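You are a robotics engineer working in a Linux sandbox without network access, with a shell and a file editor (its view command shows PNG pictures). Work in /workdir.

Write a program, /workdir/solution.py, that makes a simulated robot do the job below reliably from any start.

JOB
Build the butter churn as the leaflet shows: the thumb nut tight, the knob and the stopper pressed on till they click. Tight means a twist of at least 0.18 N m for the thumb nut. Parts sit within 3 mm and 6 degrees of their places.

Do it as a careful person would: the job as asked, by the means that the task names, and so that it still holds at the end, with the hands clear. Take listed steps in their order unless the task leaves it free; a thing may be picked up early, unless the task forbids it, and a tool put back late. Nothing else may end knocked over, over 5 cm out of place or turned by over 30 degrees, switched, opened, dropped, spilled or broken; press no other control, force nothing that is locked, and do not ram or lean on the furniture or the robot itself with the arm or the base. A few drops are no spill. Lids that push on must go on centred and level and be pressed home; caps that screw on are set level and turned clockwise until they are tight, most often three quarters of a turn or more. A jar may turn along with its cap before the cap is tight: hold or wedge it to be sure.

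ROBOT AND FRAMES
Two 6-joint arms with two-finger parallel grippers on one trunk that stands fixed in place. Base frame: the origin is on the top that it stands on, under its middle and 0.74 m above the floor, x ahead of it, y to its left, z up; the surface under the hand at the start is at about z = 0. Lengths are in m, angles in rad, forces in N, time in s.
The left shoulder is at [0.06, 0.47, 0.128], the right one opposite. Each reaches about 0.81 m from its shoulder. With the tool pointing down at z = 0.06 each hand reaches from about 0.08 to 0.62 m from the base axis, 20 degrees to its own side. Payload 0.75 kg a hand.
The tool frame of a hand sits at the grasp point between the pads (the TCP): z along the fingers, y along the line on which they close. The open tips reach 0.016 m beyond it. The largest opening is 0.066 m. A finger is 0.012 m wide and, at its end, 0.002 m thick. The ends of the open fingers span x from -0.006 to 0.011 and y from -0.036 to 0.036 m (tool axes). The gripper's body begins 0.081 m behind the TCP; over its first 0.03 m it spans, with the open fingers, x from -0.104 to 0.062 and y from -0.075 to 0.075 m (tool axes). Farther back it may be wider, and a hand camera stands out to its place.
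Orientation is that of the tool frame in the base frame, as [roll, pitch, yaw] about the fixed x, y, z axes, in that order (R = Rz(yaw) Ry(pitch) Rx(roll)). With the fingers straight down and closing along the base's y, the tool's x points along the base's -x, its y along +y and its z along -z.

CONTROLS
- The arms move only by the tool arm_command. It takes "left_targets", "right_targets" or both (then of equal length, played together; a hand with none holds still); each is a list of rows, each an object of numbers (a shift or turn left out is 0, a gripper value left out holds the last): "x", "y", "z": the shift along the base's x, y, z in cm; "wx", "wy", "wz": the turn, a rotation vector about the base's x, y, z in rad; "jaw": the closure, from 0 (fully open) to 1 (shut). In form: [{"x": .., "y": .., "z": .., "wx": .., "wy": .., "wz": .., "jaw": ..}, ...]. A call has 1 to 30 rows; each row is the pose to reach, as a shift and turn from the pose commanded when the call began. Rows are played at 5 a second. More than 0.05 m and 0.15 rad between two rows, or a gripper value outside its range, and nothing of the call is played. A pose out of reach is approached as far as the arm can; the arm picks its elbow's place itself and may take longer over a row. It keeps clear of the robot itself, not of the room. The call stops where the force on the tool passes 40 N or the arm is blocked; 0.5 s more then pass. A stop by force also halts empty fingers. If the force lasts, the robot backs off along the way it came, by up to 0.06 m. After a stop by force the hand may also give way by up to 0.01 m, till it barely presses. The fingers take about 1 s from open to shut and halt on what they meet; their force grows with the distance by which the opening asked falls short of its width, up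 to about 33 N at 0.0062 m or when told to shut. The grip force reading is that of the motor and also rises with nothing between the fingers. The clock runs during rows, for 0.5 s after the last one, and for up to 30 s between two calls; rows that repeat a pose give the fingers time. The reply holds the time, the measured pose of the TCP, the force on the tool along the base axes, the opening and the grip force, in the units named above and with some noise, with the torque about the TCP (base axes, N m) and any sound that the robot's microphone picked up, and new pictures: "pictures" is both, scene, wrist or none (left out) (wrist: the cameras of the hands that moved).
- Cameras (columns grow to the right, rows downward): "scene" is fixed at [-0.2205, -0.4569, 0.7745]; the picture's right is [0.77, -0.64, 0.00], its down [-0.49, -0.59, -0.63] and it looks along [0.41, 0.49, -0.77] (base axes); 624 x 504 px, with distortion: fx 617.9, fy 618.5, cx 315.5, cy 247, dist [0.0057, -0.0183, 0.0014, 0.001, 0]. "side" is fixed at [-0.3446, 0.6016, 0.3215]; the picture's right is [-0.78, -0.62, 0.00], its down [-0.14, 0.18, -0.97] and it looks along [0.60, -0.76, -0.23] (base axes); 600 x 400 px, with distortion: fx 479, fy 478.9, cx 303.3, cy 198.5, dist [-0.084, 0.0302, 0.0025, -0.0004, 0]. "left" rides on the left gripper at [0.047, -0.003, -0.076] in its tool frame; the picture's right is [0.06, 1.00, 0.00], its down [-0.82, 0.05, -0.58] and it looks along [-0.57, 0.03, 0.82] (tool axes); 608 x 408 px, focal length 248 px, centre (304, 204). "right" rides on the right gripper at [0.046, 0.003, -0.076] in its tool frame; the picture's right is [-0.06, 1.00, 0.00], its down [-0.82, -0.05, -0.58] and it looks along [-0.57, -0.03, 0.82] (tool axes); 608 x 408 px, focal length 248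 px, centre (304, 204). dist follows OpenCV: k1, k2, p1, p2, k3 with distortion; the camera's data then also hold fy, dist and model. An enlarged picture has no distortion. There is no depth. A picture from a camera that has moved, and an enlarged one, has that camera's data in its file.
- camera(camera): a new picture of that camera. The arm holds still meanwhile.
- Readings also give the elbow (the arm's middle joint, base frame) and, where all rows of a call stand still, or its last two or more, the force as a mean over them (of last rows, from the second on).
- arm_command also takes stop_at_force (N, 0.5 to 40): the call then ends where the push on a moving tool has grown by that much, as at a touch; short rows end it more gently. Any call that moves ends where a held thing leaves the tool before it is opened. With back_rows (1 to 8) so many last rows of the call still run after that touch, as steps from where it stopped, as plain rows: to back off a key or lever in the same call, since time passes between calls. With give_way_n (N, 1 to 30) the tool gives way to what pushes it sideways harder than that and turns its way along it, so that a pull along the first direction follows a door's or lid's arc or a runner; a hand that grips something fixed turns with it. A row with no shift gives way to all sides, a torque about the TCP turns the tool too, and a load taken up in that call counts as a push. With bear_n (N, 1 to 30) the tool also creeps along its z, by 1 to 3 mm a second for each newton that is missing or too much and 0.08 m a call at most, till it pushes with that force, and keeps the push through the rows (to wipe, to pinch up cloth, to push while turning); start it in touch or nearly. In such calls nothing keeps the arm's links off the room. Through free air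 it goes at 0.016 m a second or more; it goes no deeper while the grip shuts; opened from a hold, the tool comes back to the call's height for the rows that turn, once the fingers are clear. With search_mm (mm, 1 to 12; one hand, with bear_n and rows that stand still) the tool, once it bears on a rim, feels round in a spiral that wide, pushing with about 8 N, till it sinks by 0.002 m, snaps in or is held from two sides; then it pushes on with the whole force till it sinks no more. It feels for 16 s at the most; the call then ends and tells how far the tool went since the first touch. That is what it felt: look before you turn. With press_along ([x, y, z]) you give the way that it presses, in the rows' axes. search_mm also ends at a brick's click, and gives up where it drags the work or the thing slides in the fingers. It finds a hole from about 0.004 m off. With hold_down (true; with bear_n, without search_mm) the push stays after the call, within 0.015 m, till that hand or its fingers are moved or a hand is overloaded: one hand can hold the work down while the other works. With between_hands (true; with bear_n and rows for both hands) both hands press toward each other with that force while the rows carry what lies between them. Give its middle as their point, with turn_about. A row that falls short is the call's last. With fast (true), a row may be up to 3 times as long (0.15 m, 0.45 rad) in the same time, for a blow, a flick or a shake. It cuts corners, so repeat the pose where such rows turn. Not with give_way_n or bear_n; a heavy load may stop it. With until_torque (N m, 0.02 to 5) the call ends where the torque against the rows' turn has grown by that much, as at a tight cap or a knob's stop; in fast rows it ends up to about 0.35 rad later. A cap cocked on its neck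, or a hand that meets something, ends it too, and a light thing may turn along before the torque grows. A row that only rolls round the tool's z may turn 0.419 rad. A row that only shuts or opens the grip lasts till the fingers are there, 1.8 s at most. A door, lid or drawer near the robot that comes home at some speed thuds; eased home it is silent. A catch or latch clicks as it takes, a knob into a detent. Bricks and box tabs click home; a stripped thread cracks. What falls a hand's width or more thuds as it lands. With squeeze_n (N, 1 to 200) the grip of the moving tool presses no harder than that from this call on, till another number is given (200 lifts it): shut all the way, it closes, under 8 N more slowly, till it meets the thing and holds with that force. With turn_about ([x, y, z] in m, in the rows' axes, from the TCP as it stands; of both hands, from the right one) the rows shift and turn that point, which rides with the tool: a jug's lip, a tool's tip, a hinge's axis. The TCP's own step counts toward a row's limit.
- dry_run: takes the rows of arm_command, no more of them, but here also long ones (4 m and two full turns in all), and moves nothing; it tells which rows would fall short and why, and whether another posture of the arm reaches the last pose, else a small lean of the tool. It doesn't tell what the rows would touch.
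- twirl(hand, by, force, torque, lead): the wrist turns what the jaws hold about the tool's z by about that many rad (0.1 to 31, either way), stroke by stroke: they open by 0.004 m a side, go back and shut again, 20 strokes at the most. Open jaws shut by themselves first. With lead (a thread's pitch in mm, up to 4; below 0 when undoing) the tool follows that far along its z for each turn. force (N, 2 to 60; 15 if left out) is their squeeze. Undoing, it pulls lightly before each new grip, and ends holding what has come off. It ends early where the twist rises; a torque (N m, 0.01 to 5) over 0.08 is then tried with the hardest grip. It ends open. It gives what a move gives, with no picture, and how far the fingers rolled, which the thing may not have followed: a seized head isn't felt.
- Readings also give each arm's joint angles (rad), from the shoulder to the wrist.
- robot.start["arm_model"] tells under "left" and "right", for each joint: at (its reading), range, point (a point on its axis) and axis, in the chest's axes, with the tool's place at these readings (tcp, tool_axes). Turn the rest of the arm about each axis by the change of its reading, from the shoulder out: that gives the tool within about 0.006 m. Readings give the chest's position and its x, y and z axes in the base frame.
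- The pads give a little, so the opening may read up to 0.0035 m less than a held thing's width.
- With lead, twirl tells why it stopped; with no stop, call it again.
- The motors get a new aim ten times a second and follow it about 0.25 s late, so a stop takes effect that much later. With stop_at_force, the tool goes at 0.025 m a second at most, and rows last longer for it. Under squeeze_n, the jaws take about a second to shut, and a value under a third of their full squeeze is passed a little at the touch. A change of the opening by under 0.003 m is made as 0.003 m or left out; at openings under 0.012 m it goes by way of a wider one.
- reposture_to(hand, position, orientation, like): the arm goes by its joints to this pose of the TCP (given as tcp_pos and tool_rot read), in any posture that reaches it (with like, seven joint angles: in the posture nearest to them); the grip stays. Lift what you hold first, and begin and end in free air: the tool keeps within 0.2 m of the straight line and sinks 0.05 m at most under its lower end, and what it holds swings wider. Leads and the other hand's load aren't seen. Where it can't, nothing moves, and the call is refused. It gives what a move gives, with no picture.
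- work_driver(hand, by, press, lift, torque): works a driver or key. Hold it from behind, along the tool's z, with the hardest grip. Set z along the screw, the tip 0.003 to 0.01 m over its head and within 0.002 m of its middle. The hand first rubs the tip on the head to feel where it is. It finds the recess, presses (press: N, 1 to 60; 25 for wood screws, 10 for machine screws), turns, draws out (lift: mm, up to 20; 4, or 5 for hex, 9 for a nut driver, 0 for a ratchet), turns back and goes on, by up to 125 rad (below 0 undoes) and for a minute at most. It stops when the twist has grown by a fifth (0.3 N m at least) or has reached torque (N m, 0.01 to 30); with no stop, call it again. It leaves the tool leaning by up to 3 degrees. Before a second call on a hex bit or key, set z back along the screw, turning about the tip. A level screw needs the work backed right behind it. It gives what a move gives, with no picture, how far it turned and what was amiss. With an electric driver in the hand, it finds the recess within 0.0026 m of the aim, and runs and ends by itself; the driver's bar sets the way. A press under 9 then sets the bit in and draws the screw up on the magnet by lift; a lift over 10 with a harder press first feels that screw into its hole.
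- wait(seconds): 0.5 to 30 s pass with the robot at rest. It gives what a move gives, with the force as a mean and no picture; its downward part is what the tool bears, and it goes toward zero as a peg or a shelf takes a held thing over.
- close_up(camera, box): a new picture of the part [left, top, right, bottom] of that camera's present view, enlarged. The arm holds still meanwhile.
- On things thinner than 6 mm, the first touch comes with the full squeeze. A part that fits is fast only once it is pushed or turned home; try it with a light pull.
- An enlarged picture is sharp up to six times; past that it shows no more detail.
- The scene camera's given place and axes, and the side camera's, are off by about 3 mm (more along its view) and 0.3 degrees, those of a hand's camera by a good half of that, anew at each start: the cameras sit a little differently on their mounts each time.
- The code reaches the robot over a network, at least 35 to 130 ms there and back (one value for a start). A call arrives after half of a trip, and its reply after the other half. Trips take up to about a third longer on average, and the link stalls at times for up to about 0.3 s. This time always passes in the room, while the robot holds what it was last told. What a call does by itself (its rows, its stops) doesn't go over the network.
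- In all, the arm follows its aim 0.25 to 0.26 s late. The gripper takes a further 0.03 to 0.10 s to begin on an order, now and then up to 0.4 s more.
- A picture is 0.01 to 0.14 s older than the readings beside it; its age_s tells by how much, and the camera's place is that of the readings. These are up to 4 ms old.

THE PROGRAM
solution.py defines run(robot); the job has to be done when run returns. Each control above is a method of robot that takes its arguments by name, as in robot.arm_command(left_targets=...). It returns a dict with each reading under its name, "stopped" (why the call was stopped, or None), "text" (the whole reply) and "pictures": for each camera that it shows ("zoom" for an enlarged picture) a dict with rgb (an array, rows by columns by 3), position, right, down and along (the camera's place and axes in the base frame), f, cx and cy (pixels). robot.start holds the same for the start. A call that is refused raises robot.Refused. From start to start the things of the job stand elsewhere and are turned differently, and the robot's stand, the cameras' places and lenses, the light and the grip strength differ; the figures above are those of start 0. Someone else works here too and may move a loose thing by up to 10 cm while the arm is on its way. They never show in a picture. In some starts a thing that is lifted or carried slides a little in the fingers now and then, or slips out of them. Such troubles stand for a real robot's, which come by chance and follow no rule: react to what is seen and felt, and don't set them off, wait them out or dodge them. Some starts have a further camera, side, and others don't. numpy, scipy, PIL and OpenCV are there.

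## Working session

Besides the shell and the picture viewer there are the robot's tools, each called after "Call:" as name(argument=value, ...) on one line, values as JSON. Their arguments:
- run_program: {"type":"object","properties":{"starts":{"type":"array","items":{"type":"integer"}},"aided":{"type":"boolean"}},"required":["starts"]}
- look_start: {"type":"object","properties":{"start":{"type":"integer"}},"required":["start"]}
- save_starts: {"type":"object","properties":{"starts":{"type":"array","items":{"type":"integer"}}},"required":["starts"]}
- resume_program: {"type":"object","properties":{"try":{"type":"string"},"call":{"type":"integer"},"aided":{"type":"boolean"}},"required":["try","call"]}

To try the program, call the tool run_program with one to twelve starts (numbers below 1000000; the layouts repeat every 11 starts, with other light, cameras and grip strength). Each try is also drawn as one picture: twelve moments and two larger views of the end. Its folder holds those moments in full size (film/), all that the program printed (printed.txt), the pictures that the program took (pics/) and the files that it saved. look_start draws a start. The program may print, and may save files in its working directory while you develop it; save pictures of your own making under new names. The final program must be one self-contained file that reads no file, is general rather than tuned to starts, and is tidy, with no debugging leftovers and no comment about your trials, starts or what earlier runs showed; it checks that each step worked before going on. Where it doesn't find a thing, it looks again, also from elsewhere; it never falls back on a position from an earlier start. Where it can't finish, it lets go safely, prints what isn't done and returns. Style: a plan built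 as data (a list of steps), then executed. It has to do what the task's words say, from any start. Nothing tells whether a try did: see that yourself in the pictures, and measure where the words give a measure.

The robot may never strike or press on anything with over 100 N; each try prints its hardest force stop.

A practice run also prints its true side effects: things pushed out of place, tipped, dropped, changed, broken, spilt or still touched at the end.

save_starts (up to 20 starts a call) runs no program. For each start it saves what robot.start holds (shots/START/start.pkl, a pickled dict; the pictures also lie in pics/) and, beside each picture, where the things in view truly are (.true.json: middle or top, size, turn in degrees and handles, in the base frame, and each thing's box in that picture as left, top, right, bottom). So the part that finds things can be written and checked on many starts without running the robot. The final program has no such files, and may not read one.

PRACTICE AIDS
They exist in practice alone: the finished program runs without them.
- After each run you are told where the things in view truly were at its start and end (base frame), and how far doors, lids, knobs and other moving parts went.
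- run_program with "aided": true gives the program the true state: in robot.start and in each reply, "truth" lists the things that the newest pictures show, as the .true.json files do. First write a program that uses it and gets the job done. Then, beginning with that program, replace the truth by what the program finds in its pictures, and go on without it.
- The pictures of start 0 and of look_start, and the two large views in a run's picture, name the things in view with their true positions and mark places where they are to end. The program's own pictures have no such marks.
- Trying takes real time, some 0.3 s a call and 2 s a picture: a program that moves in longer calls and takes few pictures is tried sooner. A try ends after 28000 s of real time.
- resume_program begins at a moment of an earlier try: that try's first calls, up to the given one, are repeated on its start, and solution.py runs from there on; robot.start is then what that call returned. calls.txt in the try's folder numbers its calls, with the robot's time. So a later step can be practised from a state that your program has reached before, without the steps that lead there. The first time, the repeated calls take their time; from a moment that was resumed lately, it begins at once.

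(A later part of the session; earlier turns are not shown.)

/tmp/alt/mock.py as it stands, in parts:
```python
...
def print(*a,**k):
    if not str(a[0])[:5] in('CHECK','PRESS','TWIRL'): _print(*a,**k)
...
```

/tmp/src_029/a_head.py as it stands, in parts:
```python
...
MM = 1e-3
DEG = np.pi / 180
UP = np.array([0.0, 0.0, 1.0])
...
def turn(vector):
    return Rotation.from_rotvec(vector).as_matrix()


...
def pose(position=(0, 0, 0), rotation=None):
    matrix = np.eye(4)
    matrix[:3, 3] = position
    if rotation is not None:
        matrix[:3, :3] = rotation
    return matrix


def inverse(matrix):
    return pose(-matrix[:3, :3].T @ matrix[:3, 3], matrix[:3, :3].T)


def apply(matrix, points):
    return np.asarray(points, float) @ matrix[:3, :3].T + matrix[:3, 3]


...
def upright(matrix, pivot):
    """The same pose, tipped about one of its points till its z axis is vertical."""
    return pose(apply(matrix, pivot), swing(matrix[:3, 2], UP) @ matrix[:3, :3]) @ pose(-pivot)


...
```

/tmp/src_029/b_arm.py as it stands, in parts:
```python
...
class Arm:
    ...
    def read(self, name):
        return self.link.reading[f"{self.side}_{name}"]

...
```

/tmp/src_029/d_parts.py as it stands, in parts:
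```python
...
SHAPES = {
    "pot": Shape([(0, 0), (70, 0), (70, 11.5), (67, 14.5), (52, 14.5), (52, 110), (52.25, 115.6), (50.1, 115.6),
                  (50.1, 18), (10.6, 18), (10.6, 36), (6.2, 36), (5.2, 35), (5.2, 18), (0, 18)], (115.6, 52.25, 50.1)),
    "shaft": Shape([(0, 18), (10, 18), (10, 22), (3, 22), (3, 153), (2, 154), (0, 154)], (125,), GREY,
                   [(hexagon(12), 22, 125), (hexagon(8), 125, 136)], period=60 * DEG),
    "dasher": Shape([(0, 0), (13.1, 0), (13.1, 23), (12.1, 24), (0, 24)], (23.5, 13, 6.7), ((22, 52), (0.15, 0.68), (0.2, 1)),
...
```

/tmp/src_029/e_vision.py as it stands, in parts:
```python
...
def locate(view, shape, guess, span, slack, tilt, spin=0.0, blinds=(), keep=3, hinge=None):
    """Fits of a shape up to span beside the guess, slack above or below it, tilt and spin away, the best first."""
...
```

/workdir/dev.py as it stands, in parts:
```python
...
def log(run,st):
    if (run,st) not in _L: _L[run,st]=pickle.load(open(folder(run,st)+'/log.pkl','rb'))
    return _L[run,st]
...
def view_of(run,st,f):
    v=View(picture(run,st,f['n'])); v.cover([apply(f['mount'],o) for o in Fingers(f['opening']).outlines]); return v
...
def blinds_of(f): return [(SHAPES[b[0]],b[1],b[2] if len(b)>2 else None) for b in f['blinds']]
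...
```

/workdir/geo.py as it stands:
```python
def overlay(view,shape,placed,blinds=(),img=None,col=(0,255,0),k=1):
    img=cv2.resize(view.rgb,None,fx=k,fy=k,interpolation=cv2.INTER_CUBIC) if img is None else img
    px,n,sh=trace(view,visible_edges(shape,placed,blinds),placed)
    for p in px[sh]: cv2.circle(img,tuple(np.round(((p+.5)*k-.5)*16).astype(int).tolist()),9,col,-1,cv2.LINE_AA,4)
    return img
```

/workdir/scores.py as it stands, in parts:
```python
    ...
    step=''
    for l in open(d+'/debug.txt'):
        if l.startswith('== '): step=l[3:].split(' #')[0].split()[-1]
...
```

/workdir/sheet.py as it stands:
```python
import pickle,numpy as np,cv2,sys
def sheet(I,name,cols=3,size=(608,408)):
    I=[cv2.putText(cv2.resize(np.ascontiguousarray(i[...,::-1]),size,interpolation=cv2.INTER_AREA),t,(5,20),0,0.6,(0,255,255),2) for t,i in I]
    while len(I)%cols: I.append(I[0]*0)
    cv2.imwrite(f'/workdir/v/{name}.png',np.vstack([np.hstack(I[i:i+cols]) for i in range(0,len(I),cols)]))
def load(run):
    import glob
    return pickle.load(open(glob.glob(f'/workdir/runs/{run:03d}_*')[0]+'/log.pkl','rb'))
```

```bash
cd /workdir && grep -H "^DROP" runs/028_start*/debug.txt runs/029_start*/debug.txt | sed 's/runs\///; s/\/debug.txt//' | awk '{print}' | cut -c1-150 | grep -v ", 0)\|, 0.0)\|, 1)\|, 2)" | head -60; cat src/c_shapes.py | sed -n 1,60p
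```

```text
028_start1000:DROP spacer from [ 273. -201.   68.] to ([0.269, -0.195, 0.011], 0, -82.0)
028_start1000:DROP bush from [ 231. -185.  119.] to ([0.229, -0.215, 0.014], 0, -98.0)
028_start1000:DROP crank from [  86. -226.   68.] to ([0.084, -0.241, 0.016], 0, -85.0)
028_start1000:DROP washer from [ 159. -315.  105.] to ([0.15, -0.311, 0.016], 0, -87.0)
028_start1000:DROP nut from [ 154. -250.   71.] to ([0.154, -0.247, 0.012], 0, -85.0)
028_start1000:DROP knob from [ 168. -196.   80.] to ([0.158, -0.193, 0.021], 0, -102.0)
028_start1000:DROP shaft from [ 287. -210.  216.] to ([0.303, -0.163, 0.019], 85, 13.0)
028_start1001:DROP spacer from [263. -92. 148.] to ([0.263, -0.102, 0.007], 0, -51.0)
028_start1002:DROP spacer from [ 262. -213.   66.] to ([0.259, -0.202, 0.011], 0, -78.0)
028_start1002:DROP bush from [ 228. -210.  106.] to ([0.21, -0.245, 0.014], 0, -91.0)
028_start1002:DROP crank from [ 117. -160.  120.] to ([0.105, -0.203, 0.016], 0, -73.0)
028_start1002:DROP washer from [ 162. -293.   83.] to ([0.145, -0.301, 0.006], 0, -84.0)
028_start1002:DROP nut from [ 150. -249.   67.] to ([0.14, -0.245, 0.012], 0, -86.0)
028_start1003:DROP spacer from [ 282. -180.   98.] to ([0.277, -0.194, 0.011], 0, -82.0)
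028_start1003:DROP bush from [ 219. -318.  149.] to ([0.22, -0.312, 0.014], 0, -86.0)
028_start1003:DROP crank from [ 130. -142.  128.] to ([0.121, -0.179, 0.022], 9, -77.0)
028_start1003:DROP washer from [ 174. -291.  128.] to ([0.166, -0.299, 0.01], 28, -70.0)
028_start1003:DROP nut from [ 158. -237.   86.] to ([0.158, -0.244, 0.012], 0, -91.0)
028_start1003:DROP knob from [ 168. -189.  114.] to ([0.143, -0.219, 0.015], 88, 145.0)
028_start1003:DROP shaft from [ 278. -306.  167.] to ([0.276, -0.305, 0.081], 0, -89.0)
028_start1004:DROP spacer from [261. -89. 162.] to ([0.263, -0.105, 0.007], 0, -52.0)
028_start1005:DROP spacer from [ 265. -132.  146.] to ([0.254, -0.126, 0.007], 0, -89.0)
028_start1005:DROP bush from [ 208. -237.   85.] to ([0.206, -0.269, 0.014], 0, -97.0)
028_start1005:DROP crank from [ 104. -170.  117.] to ([0.092, -0.22, 0.016], 0, -85.0)
028_start1005:DROP washer from [ 136. -312.   70.] to ([0.135, -0.33, 0.016], 0, -94.0)
028_start1005:DROP nut from [ 147. -214.   98.] to ([0.193, -0.198, 0.012], 180, -54.0)
028_start1005:DROP knob from [ 153. -197.  119.] to ([0.149, -0.21, 0.021], 0, -101.0)
028_start1006:DROP spacer from [ 283. -210.   75.] to ([0.28, -0.201, 0.011], 0, -86.0)
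028_start1006:DROP bush from [ 247. -118.  166.] to ([0.245, -0.126, 0.013], 66, -111.0)
028_start1006:DROP crank from [ 143. -117.  151.] to ([0.139, -0.138, 0.023], 19, -71.0)
028_start1006:DROP washer from [ 159. -322.   89.] to ([0.151, -0.315, 0.016], 0, -94.0)
028_start1006:DROP nut from [ 195. -176.  192.] to ([0.191, -0.178, 0.012], 0, -74.0)
028_start1006:DROP knob from [ 204. -143.  209.] to ([0.161, -0.133, 0.011], 88, -163.0)
028_start1007:DROP spacer from [ 262. -208.   87.] to ([0.255, -0.204, 0.011], 0, -81.0)
028_start1007:DROP bush from [ 216. -184.  122.] to ([0.214, -0.222, 0.014], 0, -100.0)
028_start1007:DROP crank from [  80. -233.   69.] to ([0.078, -0.259, 0.016], 0, -87.0)
028_start1007:DROP washer from [ 143. -321.  116.] to ([0.139, -0.324, 0.016], 0, -91.0)
028_start1007:DROP nut from [ 145. -239.   82.] to ([0.145, -0.257, 0.012], 0, -85.0)
028_start1007:DROP knob from [ 169. -161.  147.] to ([0.137, -0.209, 0.015], 88, -48.0)
028_start1008:DROP spacer from [ 273. -142.  132.] to ([0.252, -0.156, 0.011], 90, -28.0)
028_start1008:DROP bush from [ 230. -200.  113.] to ([0.216, -0.233, 0.014], 0, -104.0)
028_start1008:DROP crank from [  91. -232.   60.] to ([0.079, -0.258, 0.016], 0, -92.0)
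028_start1008:DROP washer from [ 214. -150.  152.] to ([0.197, -0.179, 0.01], 31, -119.0)
028_start1008:DROP nut from [ 164. -212.   93.] to ([0.149, -0.241, 0.012], 0, -86.0)
028_start1008:DROP knob from [ 178. -168.  134.] to ([0.141, -0.218, 0.015], 88, -46.0)
028_start1009:DROP spacer from [ 268. -213.   77.] to ([0.262, -0.203, 0.011], 0, -84.0)
028_start1009:DROP bush from [ 240. -165.  122.] to ([0.231, -0.196, 0.014], 0, -107.0)
028_start1009:DROP crank from [ 109. -169.  100.] to ([0.095, -0.211, 0.016], 0, -83.0)
028_start1009:DROP washer from [ 234. -117.  202.] to ([0.207, -0.138, 0.002], 180, 61.0)
028_start1010:DROP spacer from [ 264. -211.   71.] to ([0.258, -0.197, 0.011], 0, -80.0)
028_start1010:DROP bush from [ 237. -174.  134.] to ([0.229, -0.183, 0.014], 0, -107.0)
028_start1010:DROP crank from [ 143. -131.  141.] to ([0.099, -0.162, 0.013], 174, -82.0)
028_start1010:DROP nut from [ 184. -179.  193.] to ([0.166, -0.184, 0.012], 180, -73.0)
028_start1010:DROP knob from [ 154. -206.  162.] to ([0.137, -0.194, 0.021], 0, -81.0)
028_start1010:DROP shaft from [ 267. -319.  160.] to ([0.259, -0.303, 0.081], 5, -98.0)
028_start1011:DROP spacer from [ 253. -100.  164.] to ([0.254, -0.11, 0.007], 0, -47.0)
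029_start1100:DROP lid 266 from [197.  99. 215.] to ([0.195, 0.093, 0.034], 8)
029_start1102:DROP upper dasher 190 from [240.  34. 201.] to ([0.32, 0.168, 0.022], 18)
029_start1103:DROP stopper 450 from [157.  72. 149.] to ([0.183, 0.047, 0.012], 90)
029_start1104:DROP lid 222 from [186.  93. 194.] to ([0.199, 0.077, 0.029], 19)


# ---------------------------------------------------------------- shapes (in mm, foot at z = 0)

def hexagon(across_flats, first=30):
    angles = (np.arange(6) * 60 + first) * DEG
    return np.stack([np.cos(angles), np.sin(angles)], 1) * across_flats / np.sqrt(3)


def bar(start, end, width, angle=0.0):
    corners = np.array([[start, -width / 2], [end, -width / 2], [end, width / 2], [start, width / 2]])
    return corners @ turn(UP * angle)[:2, :2].T


def disc(radius, x=0.0, y=0.0):
    angles = np.arange(24) * 15 * DEG
    return np.stack([x + radius * np.cos(angles), y + radius * np.sin(angles)], 1)


class Shape:
    """A turned body, given by its outline in (radius, height), with upright prisms added and cut out.
    face holds the height and the radii of the circles by which it is best picked out from above; colour its
    ranges of hue, saturation and value; period the angle after which it repeats, if it isn't round."""

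    GRID = 0.1 * MM

    def __init__(self, outline, face, colour=None, prisms=(), holes=(), period=None):
        self.outline = np.array(outline, float) * MM
        self.prisms = [(np.array(p) * MM, low * MM, high * MM) for p, low, high in prisms]
        self.holes = [(np.array(p) * MM, low * MM, high * MM) for p, low, high in holes]
        self.face, self.face_radii = UP * face[0] * MM, np.array(face[1:]) * MM
        self.colour, self.period = colour, period
        self.height = max([self.outline[:, 1].max()] + [high for _, _, high in self.prisms])
        self.radius = max([self.outline[:, 0].max()] + [np.linalg.norm(p, axis=1).max() for p, _, _ in self.prisms])
        section = np.zeros((int(self.height / self.GRID) + 8, int(self.radius / self.GRID) + 8), np.uint8)
        cv2.fillPoly(section, [np.round(self.outline / self.GRID + [0, 3]).astype(np.int32)], 1)
        self.section = cv2.erode(section, np.ones((5, 5), np.uint8)).astype(bool)
        self.spacing = float(np.clip(self.radius / 22, 0.5 * MM, 2 * MM))
        self.creases = self.find_creases()

    @staticmethod
    def stroke(start, end, spacing):
        count = max(1, round(np.linalg.norm(end - start) / spacing))
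        shares = (np.arange(count)[:, None] + 0.5) / count
        return np.hstack([start + shares * (end - start), np.tile(unit(end - start), (count, 1))])

    def find_creases(self):
        """Points and directions along all the sharp edges."""
        runs = unit(np.roll(self.outline, -1, 0) - self.outline)
        edges = []
        for (radius, z), out, back in zip(self.outline, runs, np.roll(runs, 1, 0)):
            if radius > 0 and back[0] * out[1] - back[1] * out[0] > np.sin(10 * DEG):
                angles = np.linspace(0, 2 * np.pi, max(48, int(2 * np.pi * radius / self.spacing)), endpoint=False)
                c, s = np.cos(angles), np.sin(angles)
                edges.append(np.stack([radius * c, radius * s, z + 0 * c, -s, c, 0 * c], 1))
        for corners, low, high in self.prisms + self.holes:
            for a, b in zip(corners, np.roll(corners, -1, 0)):
                edges += [self.stroke(np.r_[a, z], np.r_[b, z], min(self.spacing, 0.7 * MM)) for z in (low, high)]
                if len(corners) <= 6:
                    edges.append(self.stroke(np.r_[a, low], np.r_[a, high], max(self.spacing, (high - low) / 30)))
```

```bash
cd /workdir && cat mock.py; sed -n 1,259p src/b_arm.py | grep -n "def \|class " 
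```

```text
import sys,glob,pickle,json,time,traceback
for f in sorted(glob.glob('src/*.py')): exec(compile(open(f).read(),f,'exec'))
np.set_printoptions(suppress=True,linewidth=200,precision=3)
NAMES={'churn pot':'pot','churn shaft':'shaft','wooden dasher':'dasher','blue spacer':'spacer','churn lid':'lid','white bush':'bush','red crank':'crank','steel washer':'washer','green stopper':'stopper','thumb nut':'nut','black knob':'knob'}
def true_pose(t):
    n=NAMES[t['name']]; T=pose([*t['centre'][:2],t['foot_top_z'][0]],turn(UP*t['yaw']*DEG))
    if n=='crank': T=T@pose([-0.027,0,0])
    if n in('dasher','shaft'): T=T@pose(rotation=turn(UP*30*DEG))
    return T
class Mock:
    class Refused(Exception): pass
    def __init__(s,st):
        s.start=pickle.load(open(f'shots/{st}/start.pkl','rb')); s.r=dict(s.start); s.W=[]; s.held={}; s.n=0
        for f in glob.glob(f'shots/{st}/pics/*.true.json'):
            d=json.load(open(f))
            for t in (d if isinstance(d,list) else d['things']):
                if t['name'] in NAMES and not any(np.allclose(true_pose(t),w[1],atol=.003) for w in s.W): s.W.append([NAMES[t['name']],true_pose(t)])
        s.ch={k:Chain(s.start,k) for k in('left','right')}; s.q={k:np.array(s.start[k+'_joint angles'])[JOINTS] for k in s.ch}
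        s.m={k:inverse(s.ch[k].forward(s.q[k]))@View(s.start['pictures'][k]).given for k in s.ch}
    def reply(s): return dict(s.r,stopped=None,text='',heard='snap',pictures={})
    def arm_command(s,left_targets=None,right_targets=None,**kw):
        s.n+=1
        for k,rows in(('left',left_targets),('right',right_targets)):
            if not rows: continue
            assert len(rows)<=30; O=s.ch[k].forward(s.q[k]); P=O
            for r in rows:
                T=pose(O[:3,3]+np.array([r['x'],r['y'],r['z']])/100,turn([r['wx'],r['wy'],r['wz']])@O[:3,:3])
                if np.linalg.norm(T[:3,3]-P[:3,3])>.05 or np.linalg.norm(turn_vector(T[:3,:3]@P[:3,:3].T))>.15: raise s.Refused('long row')
                P=T; s.q[k]=s.ch[k].solve(T,s.q[k]); s.r['clock']+=.2
                if k in s.held: s.held[k][0][1]=T@s.held[k][1]
            if 'jaw' in r:
                if r['jaw']==1:
                    w=min(s.W,key=lambda w:np.linalg.norm(apply(w[1],SHAPES[w[0]].face)-T[:3,3]))
                    g=[p.grip for p in PLAN if isinstance(p,Step) and p.part.endswith(w[0])]
                    if g and w[1][2,3]<.016 and np.linalg.norm(w[1][:2,3]-T[:2,3])<.02: s.held[k]=(w,inverse(T)@w[1]); s.r[k+'_grip_width']=g[0].width*MM
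                    else:
                        s.r[k+'_grip_width']=0.0
                        if w[0]=='pot': s.held[k]=(w,inverse(T)@w[1]); print('drag yaw',round(yaw_of(T)/DEG),end=' ')
                else:
                    s.r[k+'_grip_width']=(1-r['jaw'])*WIDEST
                    if k in s.held:
                        w=s.held.pop(k)[0]; w[1]=w[1] if w[0]=='pot' else TASK.seat(TASK.step.foot*MM)
            s.r[k+'_tcp_pos']=T[:3,3]; s.r[k+'_tool_rot']=Rotation.from_matrix(T[:3,:3]).as_euler('xyz'); s.r[k+'_joint angles']=np.insert(s.q[k],2,0)
        s.r['clock']+=.5; return s.reply()
    def dry_run(s,**kw): return dict(text='every row is in reach')
    def twirl(s,**kw): s.r['tw']=1; return s.reply()
    def wait(s,**kw): return s.reply()
    def camera(s,camera,box=None):
        if camera=='scene': return {}
        s.pics+=1; C=s.ch[camera].forward(s.q[camera])@s.m[camera]
        if box: assert 0<=box[0]<box[2]<=608 and 0<=box[1]<box[3]<=408,box
        p=dict(s.start['pictures'][camera],position=C[:3,3],right=C[:3,0],down=C[:3,1],along=C[:3,2]); p['rgb']=p['rgb'][::8,::8]
        return dict(pictures={camera:p,'zoom':p},text='')
    close_up=camera; pics=0
def locate(view,shape,guess,span,*a,**k):
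    cam=view.frame.pose; out=[Fit(inverse(cam)@T,.8,200,1) for n,T in M.W if SHAPES[n] is shape]
    out=[f for f in out if np.linalg.norm(apply(f.pose,shape.face)-apply(guess,shape.face))<span*1.4+.004]
    return out
HALF_DEADBAND*=1e-3
Arm.learn_band=lambda *a:None
_p=Setting.perform
Bench.find_hole=lambda s,h,t: True
def perf(s):
    global TASK; TASK=s
    try: _p(s)
    except Setback as e: print('SETBACK',e,end='|'); raise
    if 1: print(f'{s.thing.name[:7]} {s.g0/DEG:.0f}/{s.stance[1]/DEG:.0f}/{s.stance[2]/DEG:.0f}>{yaw_of(s.hand.pose)/DEG:.0f}'+(f' h{heading(s.thing.pose)/DEG:.0f}' if s.thing.name in('lid','crank') else ''),end='|')
Setting.perform=perf
_st=Screwing.stroke
def stk(s,a,m=0.0):
    Setting.is_gripped,old=lambda s:True,Setting.is_gripped
    try: _st(s,a,m)
    finally: Setting.is_gripped=old
    if a>-3 and not m: w=next(w for w in M.W if w[0]=='crank'); w[1]=spun(w[1],s.CRANK_HEADING-heading(w[1]))
    s.twist=.3
Screwing.stroke=stk
_t=Setting.take
def tk(s): _t(s); s.g0=yaw_of(s.hand.pose)
Setting.take=tk
_print=print
def print(*a,**k):
    if not str(a[0])[:5] in('CHECK','PRESS','TWIRL'): _print(*a,**k)
for st in map(int,sys.argv[1:]):
    M=Mock(st); t0=time.time(); print(st,len(M.W),end=': ')
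    run(M); print(f"clock {M.r['clock']:.0f} pics {M.pics} cpu {time.time()-t0:.0f}")
11:class Setback(Exception):
15:class Link:
18:    def __init__(self, robot):
21:    def call(self, name, **arguments):
33:class Chain:
36:    def __init__(self, start, side):
46:    def forward(self, joints, jacobian=False):
55:    def joint_point(self, joints, index):
61:    def solve(self, goal, joints):
73:    def upright_posture(self, goal):
80:class Arm:
84:    def __init__(self, link, side):
92:    def read(self, name):
95:    def read_joints(self):
101:    def call(self, name, **arguments):
107:    def pose(self):
111:    def opening(self):
114:    def solve(self, goal, near=None, margin=0.0):
126:    def strain(joints):
130:    def rows(self, commands, jaw=None):
141:    def send(self, commands, opening=None, **options):
151:    def forget_command(self):
156:    def follow(self, path, opening=None, learn=True, **options):
169:    def learn_band(self, signs, travel):
181:    def shares(length, ease=True):
187:    def line(self, goal, stride, joints=None):
202:    def arc(self, start, end):
208:    def permits(self, path):
213:    def move(self, goal, stride=20 * MM, **options):
217:    def fell_short(self):
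220:    def slopes(self, point):
225:    def miss(self, point, goal):
232:    def shake(self, command, size, stride, fading, count):
238:    def trim(self, point, goal, tolerance):
250:    def dip(self, depth, roll=0.0, **options):
258:    def grip(self, opening, squeeze=None):
```

```bash
cd /workdir && grep -H "^DROP" runs/029_start*/debug.txt | sed 's/runs\///; s/\/debug.txt//' | cut -c1-150 | grep -v ", 0)$"; for s in 1102 1104 1105 1107 1111 1100; do echo "--- $s"; grep -E "^(==|SETBACK|DROP|MISSING|SKIP|Not done)" runs/029_start$s/debug.txt | cut -c1-130 | tail -12; done
```

```text
029_start1100:DROP lid 266 from [197.  99. 215.] to ([0.195, 0.093, 0.034], 8)
029_start1102:DROP upper dasher 190 from [240.  34. 201.] to ([0.32, 0.168, 0.022], 18)
029_start1103:DROP stopper 450 from [157.  72. 149.] to ([0.183, 0.047, 0.012], 90)
029_start1104:DROP lid 222 from [186.  93. 194.] to ([0.199, 0.077, 0.029], 19)
029_start1105:DROP upper dasher 200 from [241.  43. 189.] to ([0.24, 0.046, 0.02], 14)
029_start1107:DROP lower dasher 103 from [231.   6. 215.] to ([0.271, 0.188, 0.023], 13)
029_start1108:DROP lower dasher 106 from [235.  24. 216.] to ([0.307, 0.09, 0.014], 175)
029_start1109:DROP nut 562 from [ 210. -158.  200.] to ([0.155, -0.185, 0.012], 180)
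029_start1111:DROP stopper 365 from [186.  50. 165.] to ([-0.537, 0.038, -0.728], 90)
029_start1111:DROP washer 432 from [ 238. -122.  192.] to ([0.24, -0.224, 0.006], 180)
029_start1111:DROP nut 520 from [219. -47. 231.] to ([0.294, -0.264, 0.014], 20)
--- 1102
SETBACK upper dasher #205: the upper dasher isn't seen on the churn
== upper dasher #213 t 257.1 offsets [-0.   0.  -0.3  2.6 -1.1 -4. ]
SETBACK upper dasher #218: the upper dasher isn't seen on the churn
== upper dasher #220 t 263.9 offsets [-0.   0.  -0.3  2.6 -1.1 -4. ]
== survey left #221
MISSING ['upper dasher']
SETBACK upper dasher #268: the upper dasher isn't found
== upper dasher #270 t 315.3 offsets [-0.   0.1 -0.4  2.7 -1.1 -4. ]
== survey left #271
MISSING ['upper dasher']
SETBACK upper dasher #318: the upper dasher isn't found
Not done: upper dasher, lid, bush, stopper, crank, washer, nut, knob (the upper dasher isn't found).
--- 1104
== survey left #335
MISSING ['lid', 'stopper']
SETBACK lid #441: the lid isn't found
== lid #443 t 410.1 offsets [-0.   0.2 -0.2  1.2  0.5 -0.8]
== survey left #444
MISSING ['lid', 'stopper']
SETBACK lid #549: the lid isn't found
== lid #551 t 466.1 offsets [-0.   0.2 -0.2  1.2  0.5 -0.8]
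== survey left #552
MISSING ['lid', 'stopper']
SETBACK lid #657: the lid isn't found
Not done: lid, bush, stopper, crank, washer, nut, knob (the lid isn't found).
--- 1105
DROP upper dasher 200 from [241.  43. 189.] to ([0.24, 0.046, 0.02], 14)
SETBACK upper dasher #200: let fall
== upper dasher #202 t 262.5 offsets [-0.   0.4 -0.3 -1.6 -3.  -0.2]
== survey left #203
SETBACK upper dasher #232: the upper dasher is no longer under the hand
== upper dasher #235 t 302.2 offsets [-0.   0.4 -0.3 -1.6 -3.  -0.2]
SETBACK upper dasher #243: the upper dasher is no longer under the hand
== upper dasher #246 t 314.5 offsets [-0.   0.5 -0.3 -1.7 -3.  -0.2]
SETBACK upper dasher #254: the upper dasher is no longer under the hand
== upper dasher #257 t 326.4 offsets [-0.   0.5 -0.3 -1.7 -3.1 -0.3]
SETBACK upper dasher #265: the upper dasher is no longer under the hand
Not done: upper dasher, lid, bush, stopper, crank, washer, nut, knob (the upper dasher is no longer under the hand).
--- 1107
SETBACK lower dasher #131: the lower dasher isn't seen on the churn
== lower dasher #133 t 146.5 offsets [ 0.   0.3 -0.2  0.1  0.3 -0.5]
== survey left #134
== survey left #146
== survey left #158
SETBACK lower dasher #170: the lower dasher isn't found
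== lower dasher #172 t 188.7 offsets [ 0.   0.4 -0.4 -0.   0.3 -0.3]
== survey left #173
== survey left #185
== survey left #197
SETBACK lower dasher #209: the lower dasher isn't found
Not done: lower dasher, spacer, upper dasher, lid, bush, stopper, crank, washer, nut, knob (the lower dasher isn't found).
--- 1111
== nut #499 t 641.4 offsets [ 0.  -0.2  0.1 -0.3  0.6  0. ]
DROP nut 520 from [219. -47. 231.] to ([0.294, -0.264, 0.014], 20)
SETBACK nut #520: let fall
== nut #533 t 672.6 offsets [ 0.  -0.3  0.1 -0.2  0.7 -0.1]
SETBACK nut #541: the nut isn't seen on the shaft
== nut #552 t 695.5 offsets [ 0.  -0.3  0.1 -0.1  0.7 -0.1]
SETBACK nut #560: the nut isn't seen on the shaft
== nut #571 t 719.5 offsets [ 0.  -0.3  0.2 -0.   0.7 -0.1]
SETBACK nut #578: the nut isn't seen on the shaft
== nut #589 t 740.9 offsets [ 0.  -0.4  0.2  0.   0.7 -0.2]
SETBACK nut #595: the nut isn't seen on the shaft
Not done: nut, knob (the nut isn't seen on the shaft).
--- 1100
== survey left #646
MISSING ['stopper']
SETBACK stopper #776: the stopper isn't found
== stopper #778 t 585.0 offsets [-0.   0.3 -0.1 -2.1  0.1 -5.1]
== survey left #779
MISSING ['stopper']
SETBACK stopper #911: the stopper isn't found
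== stopper #913 t 630.1 offsets [-0.   0.3 -0.1 -2.1  0.1 -5.1]
== survey left #914
MISSING ['stopper']
SETBACK stopper #1044: the stopper isn't found
Not done: stopper, crank, washer, nut, knob (the stopper isn't found).
```

```bash
cd /workdir && cat > /tmp/tp.py <<'EOF'
exec(open('/workdir/dev.py').read())
def tilt_of(W): return np.arccos(min(W[2,2],1))/DEG
def propped(view,shape,cam,guessW,spin,blinds,span=6*MM,angles=(12,24),td=6):
    level=upright(guessW,shape.face); out=[]
    gs=[guessW]+[pose(apply(level,shape.face),turn(turn(UP*d*DEG)[:,0]*a*DEG)@level[:3,:3])@pose(-shape.face) for a in angles for d in range(0,360,45)]
    for g in gs:
        fits=locate(view,shape,inverse(cam)@g,span,16*MM,td*DEG,spin,blinds,2)
        out.append(max(fits,key=lambda f:f.score*f.count/(f.count+15)))
    return max(out,key=lambda f:f.score*f.count/(f.count+15)-0.05*np.linalg.norm((cam@f.pose)[:2,2]))
cases=[(29,1102,'upper dasher',190,(0.32,0.168,0.022),18),(29,1104,'lid',222,(0.199,0.077,0.029),19),(29,1105,'upper dasher',200,(0.24,0.046,0.02),14),(29,1107,'lower dasher',103,(0.271,0.188,0.023),13),(29,1100,'lid',266,(0.195,0.093,0.034),8),
(28,1003,'crank',0,(0.121,-0.179,0.022),9),(28,1003,'washer',0,(0.166,-0.299,0.01),28),(28,1006,'crank',0,(0.139,-0.138,0.023),19),(28,1008,'washer',0,(0.197,-0.179,0.01),31)]
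if __name__=='__main__':
  for run,st,name,n0,c,tilt in cases:
    L=log(run,st); shape=SHAPES[name.split()[-1]]; print('---',st,name,tilt); k=0; wide=0
    for f in L['fits']:
        if f['name']!=name or f['n']<=n0 or f['held']: continue
        if not any(abs(t['tilt']-tilt)<3 for t in f['truth']): continue
        G=f['cam']@f['guess']; mid=apply(G,[0.027*(name=='crank'),0,shape.height/2])
        if np.linalg.norm((mid-c)[:2])>0.03: continue
        v=view_of(run,st,f); t0=time.time()
        r=propped(v,shape,f['cam'],G,20*DEG,blinds_of(f)); W=f['cam']@r.pose
        m=apply(W,[0.027*(name=='crank'),0,shape.height/2])
        print(f"#{f['n']} s{f['args'][0]/MM:.0f} dist {f['guess'][2,3]/MM:.0f} guess err {np.round((mid-c)/MM)} old {f['score']:.2f} t{tilt_of(f['cam']@f['pose']):.0f} | new {r.score:.2f}/{r.count}/{r.share:.2f} tilt {tilt_of(W):.0f} dir {np.arctan2(W[1,2],W[0,2])/DEG:.0f} err {np.round((m-c)/MM)} {time.time()-t0:.1f}s")
        k+=1
        if k>5: break
EOF
python3 /tmp/tp.py
```

```text
--- 1102 upper dasher 18
#226 s4 dist 367 guess err [ 6. -7. -5.] old 0.20 t4 | new 0.52/832/1.00 tilt 18 dir -7 err [ 2. -6. -3.] 8.6s
#234 s4 dist 339 guess err [-0. -6. -2.] old 0.20 t3 | new 0.53/863/1.00 tilt 18 dir -8 err [ 1. -5. -2.] 8.0s
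#235 s4 dist 340 guess err [-10.  -8.  -7.] old 0.15 t5 | new 0.20/908/1.00 tilt 2 dir 9 err [-6. -6.  3.] 8.2s
#244 s4 dist 299 guess err [ 2. -5. -2.] old 0.23 t6 | new 0.51/907/1.00 tilt 18 dir -8 err [ 1. -5. -2.] 9.0s
#245 s4 dist 296 guess err [-12. -23.  -6.] old 0.14 t2 | new 0.18/918/1.00 tilt 20 dir 91 err [-15. -28. -11.] 8.8s
#255 s4 dist 338 guess err [ 4. -3. -6.] old 0.25 t6 | new 0.54/653/0.76 tilt 17 dir -8 err [ 2. -4. -3.] 7.3s
--- 1104 lid 19
#229 s4 dist 304 guess err [-14.   8.  -9.] old 0.15 t2 | new 0.24/321/0.44 tilt 12 dir -56 err [-8.  8.  3.] 4.9s
#230 s4 dist 312 guess err [ -6.  -1. -14.] old 0.19 t4 | new 0.51/296/0.44 tilt 19 dir -72 err [-5. -4. -6.] 3.5s
#260 s4 dist 286 guess err [-4. -4. -4.] old 0.27 t5 | new 0.57/651/0.90 tilt 20 dir -75 err [-5. -2. -1.] 5.0s
#261 s4 dist 297 guess err [  1.  -4. -14.] old 0.22 t2 | new 0.55/651/0.90 tilt 20 dir -75 err [-4. -2. -1.] 5.2s
#291 s4 dist 259 guess err [ -5.  -3. -17.] old 0.26 t3 | new 0.57/489/0.67 tilt 20 dir -74 err [-4. -2. -1.] 4.9s
#319 s4 dist 282 guess err [-6.  1. -3.] old 0.31 t3 | new 0.68/720/1.00 tilt 19 dir -74 err [-4. -2. -2.] 5.6s
--- 1105 upper dasher 14
#223 s4 dist 264 guess err [13.  6.  0.] old 0.43 t13 | new 0.45/898/0.92 tilt 14 dir 69 err [13.  4. -0.] 7.5s
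#228 s20 dist 157 guess err [14.  7. -1.] old 0.26 t1 | new 0.49/894/0.96 tilt 14 dir 69 err [14.  3. -1.] 8.2s
#228 s8 dist 157 guess err [14.  7. -1.] old 0.27 t2 | new 0.49/894/0.96 tilt 14 dir 69 err [14.  3. -1.] 8.0s
#228 s2 dist 153 guess err [14.  4.  3.] old 0.27 t1 | new 0.48/894/0.96 tilt 13 dir 69 err [14.  3. -1.] 7.6s
#232 s5 dist 130 guess err [14.  4.  4.] old 0.25 t1 | new 0.45/832/0.90 tilt 14 dir 68 err [13.  3. -1.] 7.8s
#241 s20 dist 149 guess err [14.  4.  4.] old 0.26 t2 | new 0.49/868/0.96 tilt 13 dir 66 err [14.  3. -1.] 7.8s
--- 1107 lower dasher 13
#139 s4 dist 341 guess err [ 2.  1. -6.] old 0.40 t12 | new 0.41/921/1.00 tilt 13 dir 79 err [ 0.  0. -2.] 8.1s
#146 s20 dist 145 guess err [ 1.  2. -3.] old 0.26 t1 | new 0.43/843/0.98 tilt 12 dir 74 err [-1.  0. -2.] 7.4s
#146 s8 dist 145 guess err [ 1.  2. -3.] old 0.26 t1 | new 0.43/843/0.98 tilt 12 dir 74 err [-1.  0. -2.] 7.3s
#151 s4 dist 340 guess err [ 2.  1. -6.] old 0.39 t12 | new 0.41/921/1.00 tilt 13 dir 79 err [ 0. -0. -2.] 7.1s
#158 s20 dist 144 guess err [ 1.  2. -3.] old 0.23 t2 | new 0.44/901/0.96 tilt 13 dir 78 err [-0.  0. -1.] 7.5s
#158 s8 dist 144 guess err [ 1.  2. -3.] old 0.23 t3 | new 0.44/901/0.96 tilt 13 dir 78 err [-0.  0. -1.] 7.3s
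--- 1100 lid 8
#280 s4 dist 279 guess err [ 5.  2. -3.] old 0.58 t8 | new 0.60/683/0.94 tilt 8 dir -24 err [ 4.  2. -1.] 5.4s
#285 s20 dist 153 guess err [ 5.  2. -1.] old 0.60 t8 | new 0.61/539/0.80 tilt 8 dir -23 err [ 5.  2. -2.] 4.5s
#285 s2 dist 153 guess err [ 5.  2. -2.] old 0.61 t8 | new 0.61/540/0.80 tilt 8 dir -23 err [ 5.  2. -2.] 4.5s
#287 s5 dist 128 guess err [ 5.  2. -2.] old 0.59 t8 | new 0.60/514/0.76 tilt 8 dir -23 err [ 5.  2. -2.] 5.1s
#289 s5 dist 117 guess err [ 5.  2. -2.] old 0.60 t8 | new 0.61/464/0.69 tilt 8 dir -13 err [ 5.  3. -2.] 5.0s
--- 1003 crank 9
#270 s4 dist 274 guess err [ 3. -5.  1.] old 0.72 t4 | new 0.72/490/1.00 tilt 4 dir -95 err [ 3. -6.  3.] 3.8s
#275 s20 dist 156 guess err [ 3. -7.  5.] old 0.65 t4 | new 0.66/463/1.00 tilt 5 dir -76 err [ 4. -5.  1.] 3.5s
#275 s2 dist 157 guess err [ 4. -5.  3.] old 0.66 t5 | new 0.66/463/1.00 tilt 5 dir -76 err [ 4. -5.  1.] 3.5s
#278 s5 dist 132 guess err [ 4. -5.  3.] old 0.57 t3 | new 0.65/460/1.00 tilt 10 dir -106 err [ 4. -5. -1.] 4.5s
#280 s5 dist 109 guess err [ 5. -5.  2.] old 0.54 t4 | new 0.62/398/1.00 tilt 8 dir -88 err [ 4. -5. -2.] 4.7s
#283 s5 dist 108 guess err [ 4. -5.  2.] old 0.57 t3 | new 0.67/396/1.00 tilt 8 dir -88 err [ 4. -5. -2.] 4.2s
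--- 1003 washer 28
--- 1006 crank 19
--- 1008 washer 31
```

```bash
cd /workdir && cat > /tmp/tp2.py <<'EOF'
exec(open('/tmp/tp.py').read().split("if __name__")[0])
for run,st,name,n0,c,tilt in cases[6:]:
    L=log(run,st); shape=SHAPES[name.split()[-1]]; print('---',st,name,tilt)
    for f in L['fits']:
        if f['name']!=name or f['held']: continue
        G=f['cam']@f['guess']; mid=apply(G,[0.027*(name=='crank'),0,shape.height/2])
        print(f"#{f['n']} s{f['args'][0]/MM:.0f} {np.round((mid-c)/MM)} {f['score']:.2f} {[t['tilt'] for t in f['truth']]}",end='; ')
    print()
EOF
python3 /tmp/tp2.py | cut -c1-1500; for s in 1003 1006 1008; do grep -E "^(SETBACK|DROP|MISSING|SKIP|Not done|RETAKE|OK)" runs/028_start$s/debug.txt | cut -c1-130 | grep -A3 -E "DROP (washer|crank)"; done
```

```text
--- 1003 washer 28
#24 s4 [-12. -13.   2.] 0.65 [0]; #296 s20 [-10. -16.   5.] 0.69 [0]; #296 s2 [-10. -16.   5.] 0.69 [0]; #299 s5 [-10. -16.   5.] 0.73 [0]; #304 s5 [-10. -16.   4.] 0.75 [0]; #306 s5 [-10. -15.   5.] 0.77 [0]; 
--- 1006 crank 19
#20 s4 [ -37. -114.   -8.] 0.66 [0]; #215 s20 [ -33. -109.   -6.] 0.75 [0]; #215 s2 [ -33. -109.  -10.] 0.75 [0]; #219 s5 [ -32. -108.  -10.] 0.69 [0]; #224 s5 [ -32. -108.   -9.] 0.71 [0]; #361 s8 [ 98. 106. 134.] 0.12 [17]; 
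--- 1008 washer 31
#28 s4 [ -72. -141.    6.] 0.72 [0]; #279 s20 [ -67. -143.    6.] 0.72 [0]; #279 s2 [ -66. -143.    3.] 0.72 [0]; #281 s5 [ -66. -143.    3.] 0.79 [0]; #283 s5 [ -67. -144.    4.] 0.73 [0]; 
DROP crank from [ 130. -142.  128.] to ([0.121, -0.179, 0.022], 9, -77.0)
RETAKEN crank [20. 18.  0.] try 0
DROP washer from [ 174. -291.  128.] to ([0.166, -0.299, 0.01], 28, -70.0)
DROP nut from [ 158. -237.   86.] to ([0.158, -0.244, 0.012], 0, -91.0)
RETAKEN nut [80.  0.  0.] try 0
DROP knob from [ 168. -189.  114.] to ([0.143, -0.219, 0.015], 88, 145.0)
DROP crank from [ 143. -117.  151.] to ([0.139, -0.138, 0.023], 19, -71.0)
DROP washer from [ 159. -322.   89.] to ([0.151, -0.315, 0.016], 0, -94.0)
RETAKEN washer [40. 18.  0.] try 0
DROP nut from [ 195. -176.  192.] to ([0.191, -0.178, 0.012], 0, -74.0)
RETAKEN nut [40.  0.  0.] try 0
DROP crank from [  91. -232.   60.] to ([0.079, -0.258, 0.016], 0, -92.0)
RETAKEN crank [25. 24.  3.] try 0
SETBACK crank 254 the right arm fell short: out of reach
RETAKEN crank [25. 24.  3.] try 1
--
DROP washer from [ 214. -150.  152.] to ([0.197, -0.179, 0.01], 31, -119.0)
DROP nut from [ 164. -212.   93.] to ([0.149, -0.241, 0.012], 0, -86.0)
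RETAKEN nut [-80.   0.   0.] try 0
DROP knob from [ 178. -168.  134.] to ([0.141, -0.218, 0.015], 88, -46.0)
```

```bash
cd /workdir && cat > /tmp/tp3.py <<'EOF'
exec(open('/tmp/tp.py').read().split("if __name__")[0])
def propped2(view,shape,cam,guessW,spin,blinds,span,angle,step,td,keep):
    level=upright(guessW,shape.face); out=[]
    gs=[guessW]+[pose(apply(level,shape.face),turn(turn(UP*d*DEG)[:,0]*angle*DEG)@level[:3,:3])@pose(-shape.face) for d in range(0,360,step)]
    for g in gs:
        fits=locate(view,shape,inverse(cam)@g,span,16*MM,td*DEG,spin,blinds,keep)
        out.append(max(fits,key=lambda f:f.score*f.count/(f.count+15)))
    return max(out,key=lambda f:f.score*f.count/(f.count+15)-0.05*np.linalg.norm((cam@f.pose)[:2,2]))
for run,st,name,n0,c,tilt in cases[:4]:
    L=log(run,st); shape=SHAPES[name.split()[-1]]; print('---',st,name,tilt); k=0
    for f in L['fits']:
        if f['name']!=name or f['n']<=n0 or f['held'] or f['args'][0]!=4*MM: continue
        if not any(abs(t['tilt']-tilt)<3 for t in f['truth']): continue
        G=f['cam']@f['guess']; mid=apply(G,[0.027*(name=='crank'),0,shape.height/2])
        if np.linalg.norm((mid-c)[:2])>0.02: continue
        v=view_of(run,st,f); line=f"#{f['n']} old {f['score']:.2f}"
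        for args in ((8*MM,16,60,8,3),(8*MM,18,45,8,3)):
            t0=time.time(); r=propped2(v,shape,f['cam'],G,30*DEG,blinds_of(f),*args); W=f['cam']@r.pose
            line+=f" | {r.score:.2f} tilt {tilt_of(W):.0f} dir {np.arctan2(W[1,2],W[0,2])/DEG:.0f} {time.time()-t0:.1f}s"
        print(line); k+=1
        if k>4: break
EOF
python3 /tmp/tp3.py
```

```text
--- 1102 upper dasher 18
#226 old 0.20 | 0.52 tilt 18 dir -7 5.0s | 0.52 tilt 18 dir -7 6.6s
#234 old 0.20 | 0.53 tilt 18 dir -8 4.7s | 0.53 tilt 18 dir -8 5.6s
#235 old 0.15 | 0.21 tilt 17 dir -15 4.2s | 0.20 tilt 18 dir -29 5.8s
#244 old 0.23 | 0.51 tilt 18 dir -8 4.9s | 0.51 tilt 18 dir -8 6.4s
#255 old 0.25 | 0.54 tilt 18 dir -8 4.2s | 0.54 tilt 18 dir -8 5.2s
--- 1104 lid 19
#229 old 0.15 | 0.28 tilt 14 dir -64 2.8s | 0.31 tilt 13 dir -66 3.7s
#230 old 0.19 | 0.31 tilt 15 dir -70 2.5s | 0.38 tilt 15 dir -73 3.2s
#260 old 0.27 | 0.56 tilt 20 dir -75 4.2s | 0.57 tilt 20 dir -75 5.3s
#261 old 0.22 | 0.55 tilt 20 dir -75 4.2s | 0.55 tilt 20 dir -75 5.1s
#291 old 0.26 | 0.66 tilt 20 dir -73 3.7s | 0.66 tilt 20 dir -73 4.9s
--- 1105 upper dasher 14
#223 old 0.43 | 0.45 tilt 14 dir 69 5.2s | 0.45 tilt 14 dir 68 6.4s
--- 1107 lower dasher 13
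#139 old 0.40 | 0.42 tilt 13 dir 79 4.8s | 0.42 tilt 13 dir 79 6.2s
#151 old 0.39 | 0.41 tilt 13 dir 78 4.9s | 0.41 tilt 13 dir 78 6.6s
#163 old 0.40 | 0.42 tilt 13 dir 79 4.9s | 0.42 tilt 13 dir 79 6.2s
#178 old 0.39 | 0.41 tilt 13 dir 79 5.3s | 0.41 tilt 13 dir 78 6.8s
#190 old 0.40 | 0.41 tilt 13 dir 78 5.1s | 0.41 tilt 13 dir 78 6.4s
```

```bash
cd /workdir && grep -H "CRANK = \|Step(\"crank" /tmp/src_0*/g_plan.py | cut -c1-200; grep -E "^(==|SETBACK|DROP|MISSING|SKIP|Not done)" runs/029_start1110/debug.txt | cut -c1-130 | tail -8;  grep -E "^(==|SETBACK|DROP|MISSING|SKIP|Not done)" runs/029_start1106/debug.txt | cut -c1-130 | tail -16
```

```text
/tmp/src_013/g_plan.py:    Step("crank", "right", Grip(3, 22, (15, 22, 28, 10), (-20, -10, 0, 10, 20), 5), "shaft", (0, 0, 125), (11,), keyed=True),
/tmp/src_016/g_plan.py:CRANK = Grip(4, 24, (18, 24, 12), (-20, -10, 0, 10, 20), 5, (0, 5, 9, -5, -9))
/tmp/src_016/g_plan.py:    Step("crank", "right", CRANK, 143, (("shaft", 154),), key=30),
/tmp/src_018/g_plan.py:CRANK = Grip(4, 24, (18, 24, 12), (-20, -10, 0, 10, 20), 5, (0, 5, 9, -5, -9))
/tmp/src_018/g_plan.py:    Step("crank", "right", CRANK, 145, (Gate("shaft", 156),), key=30),
/tmp/src_019/g_plan.py:CRANK = Grip(4, 24, (18, 24, 12), (-20, -10, 0, 10, 20), 5, (0, 5, 9, -5, -9))
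/tmp/src_019/g_plan.py:    Step("crank", "right", CRANK, 145, (Gate("shaft", 156),), key=30),
/tmp/src_020b/g_plan.py:CRANK = Grip(4, 24, (18, 24, 12, 6, 0), (-20, -10, 0, 10, 20), 5, (0, 5, 9, -5, -9))
/tmp/src_020b/g_plan.py:    Step("crank", "right", CRANK, 145, (Gate("shaft", 156),), key=30),
/tmp/src_021/g_plan.py:CRANK = Grip(4, 24, (18, 24, 12, 6, 0), (-20, -10, 0, 10, 20), 5, (0, 5, 9, -5, -9))
/tmp/src_021/g_plan.py:    Step("crank", "right", CRANK, 145, (Gate("shaft", 156),), key=30),
/tmp/src_022/g_plan.py:CRANK = Grip(4, 24, (18, 24, 12, 6, 0), (-20, -10, 0, 10, 20), 5, (0, 5, 9, -5, -9))
/tmp/src_022/g_plan.py:    Step("crank", "right", CRANK, 145, (Gate("shaft", 156),), key=30),
/tmp/src_023/g_plan.py:CRANK = Grip(4, 24, (18, 24, 12, 6, 0), (-20, -10, 0, 10, 20), 5, (0, 5, 9, -5, -9))
/tmp/src_023/g_plan.py:    Step("crank", "right", CRANK, 145, (Gate("shaft", 156),), key=30),
/tmp/src_024/g_plan.py:CRANK = Grip(4, 24, (18, 24, 12, 6, 0), (-20, -10, 0, 10, 20), 5, (0, 5, 9, -5, -9))
/tmp/src_024/g_plan.py:    Step("crank", "right", CRANK, 145, (Gate("shaft", 156),), key=30),
/tmp/src_025/g_plan.py:CRANK = Grip(4, 24, (18, 24, 12, 6, 0), (-20, -10, 0, 10, 20), 5, (0, 5, 9, -5, -9))
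/tmp/src_025/g_plan.py:    Step("crank", "right", CRANK, 145, (Gate("shaft", 156),), key=30),
/tmp/src_026/g_plan.py:CRANK = Grip(4, 24, (18, 24, 12, 6, 0), (-20, -10, 0, 10, 20), 5, (0, 5, 9, -5, -9))
/tmp/src_026/g_plan.py:    Step("crank", "right", CRANK, 145, (Gate("shaft", 156),), key=30),
/tmp/src_029/g_plan.py:CRANK = Grip(3, 24, (24, 18, 12), (0, 10, 20, 25), 15, (0, 3, 6, 9), 33)
/tmp/src_029/g_plan.py:    Step("crank", "right", CRANK, 145, (Gate("shaft", 156),), key=30),
== crank #420 t 512.6 offsets [ 0.   0.1 -0.  -0.6 -0.6  4.8]
SETBACK crank #424: the crank isn't seen on the churn
== crank #426 t 523.0 offsets [ 0.   0.1 -0.  -0.6 -0.6  4.8]
== survey right #427
SETBACK crank #434: no pose of the right hand suits the crank
== crank #436 t 530.6 offsets [ 0.   0.1  0.  -0.6 -0.6  4.8]
SETBACK crank #437: no pose of the right hand suits the crank
Not done: crank, washer, nut, knob (no pose of the right hand suits the crank).
== stopper #400 t 529.0 offsets [ 0.   0.2 -0.3 -0.6 -0.9 -3.4]
DROP stopper 426 from [235.   3. 200.] to ([0.209, 0.008, 0.136], 0)
SETBACK stopper #426: let fall
== stopper #435 t 567.7 offsets [ 0.   0.2 -0.3 -0.5 -1.  -3.4]
SETBACK stopper #439: the stopper isn't seen on the churn
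== stopper #446 t 577.7 offsets [ 0.   0.1 -0.3 -0.5 -1.  -3.4]
SETBACK stopper #450: the stopper isn't seen on the churn
== stopper #452 t 585.3 offsets [ 0.   0.1 -0.3 -0.5 -1.  -3.4]
== survey left #453
MISSING ['stopper']
SETBACK stopper #577: the stopper isn't found
== stopper #579 t 633.6 offsets [ 0.   0.1 -0.3 -0.5 -1.  -3.4]
== survey left #580
MISSING ['stopper']
SETBACK stopper #703: the stopper isn't found
Not done: stopper, crank, washer, nut, knob (the stopper isn't found).
```

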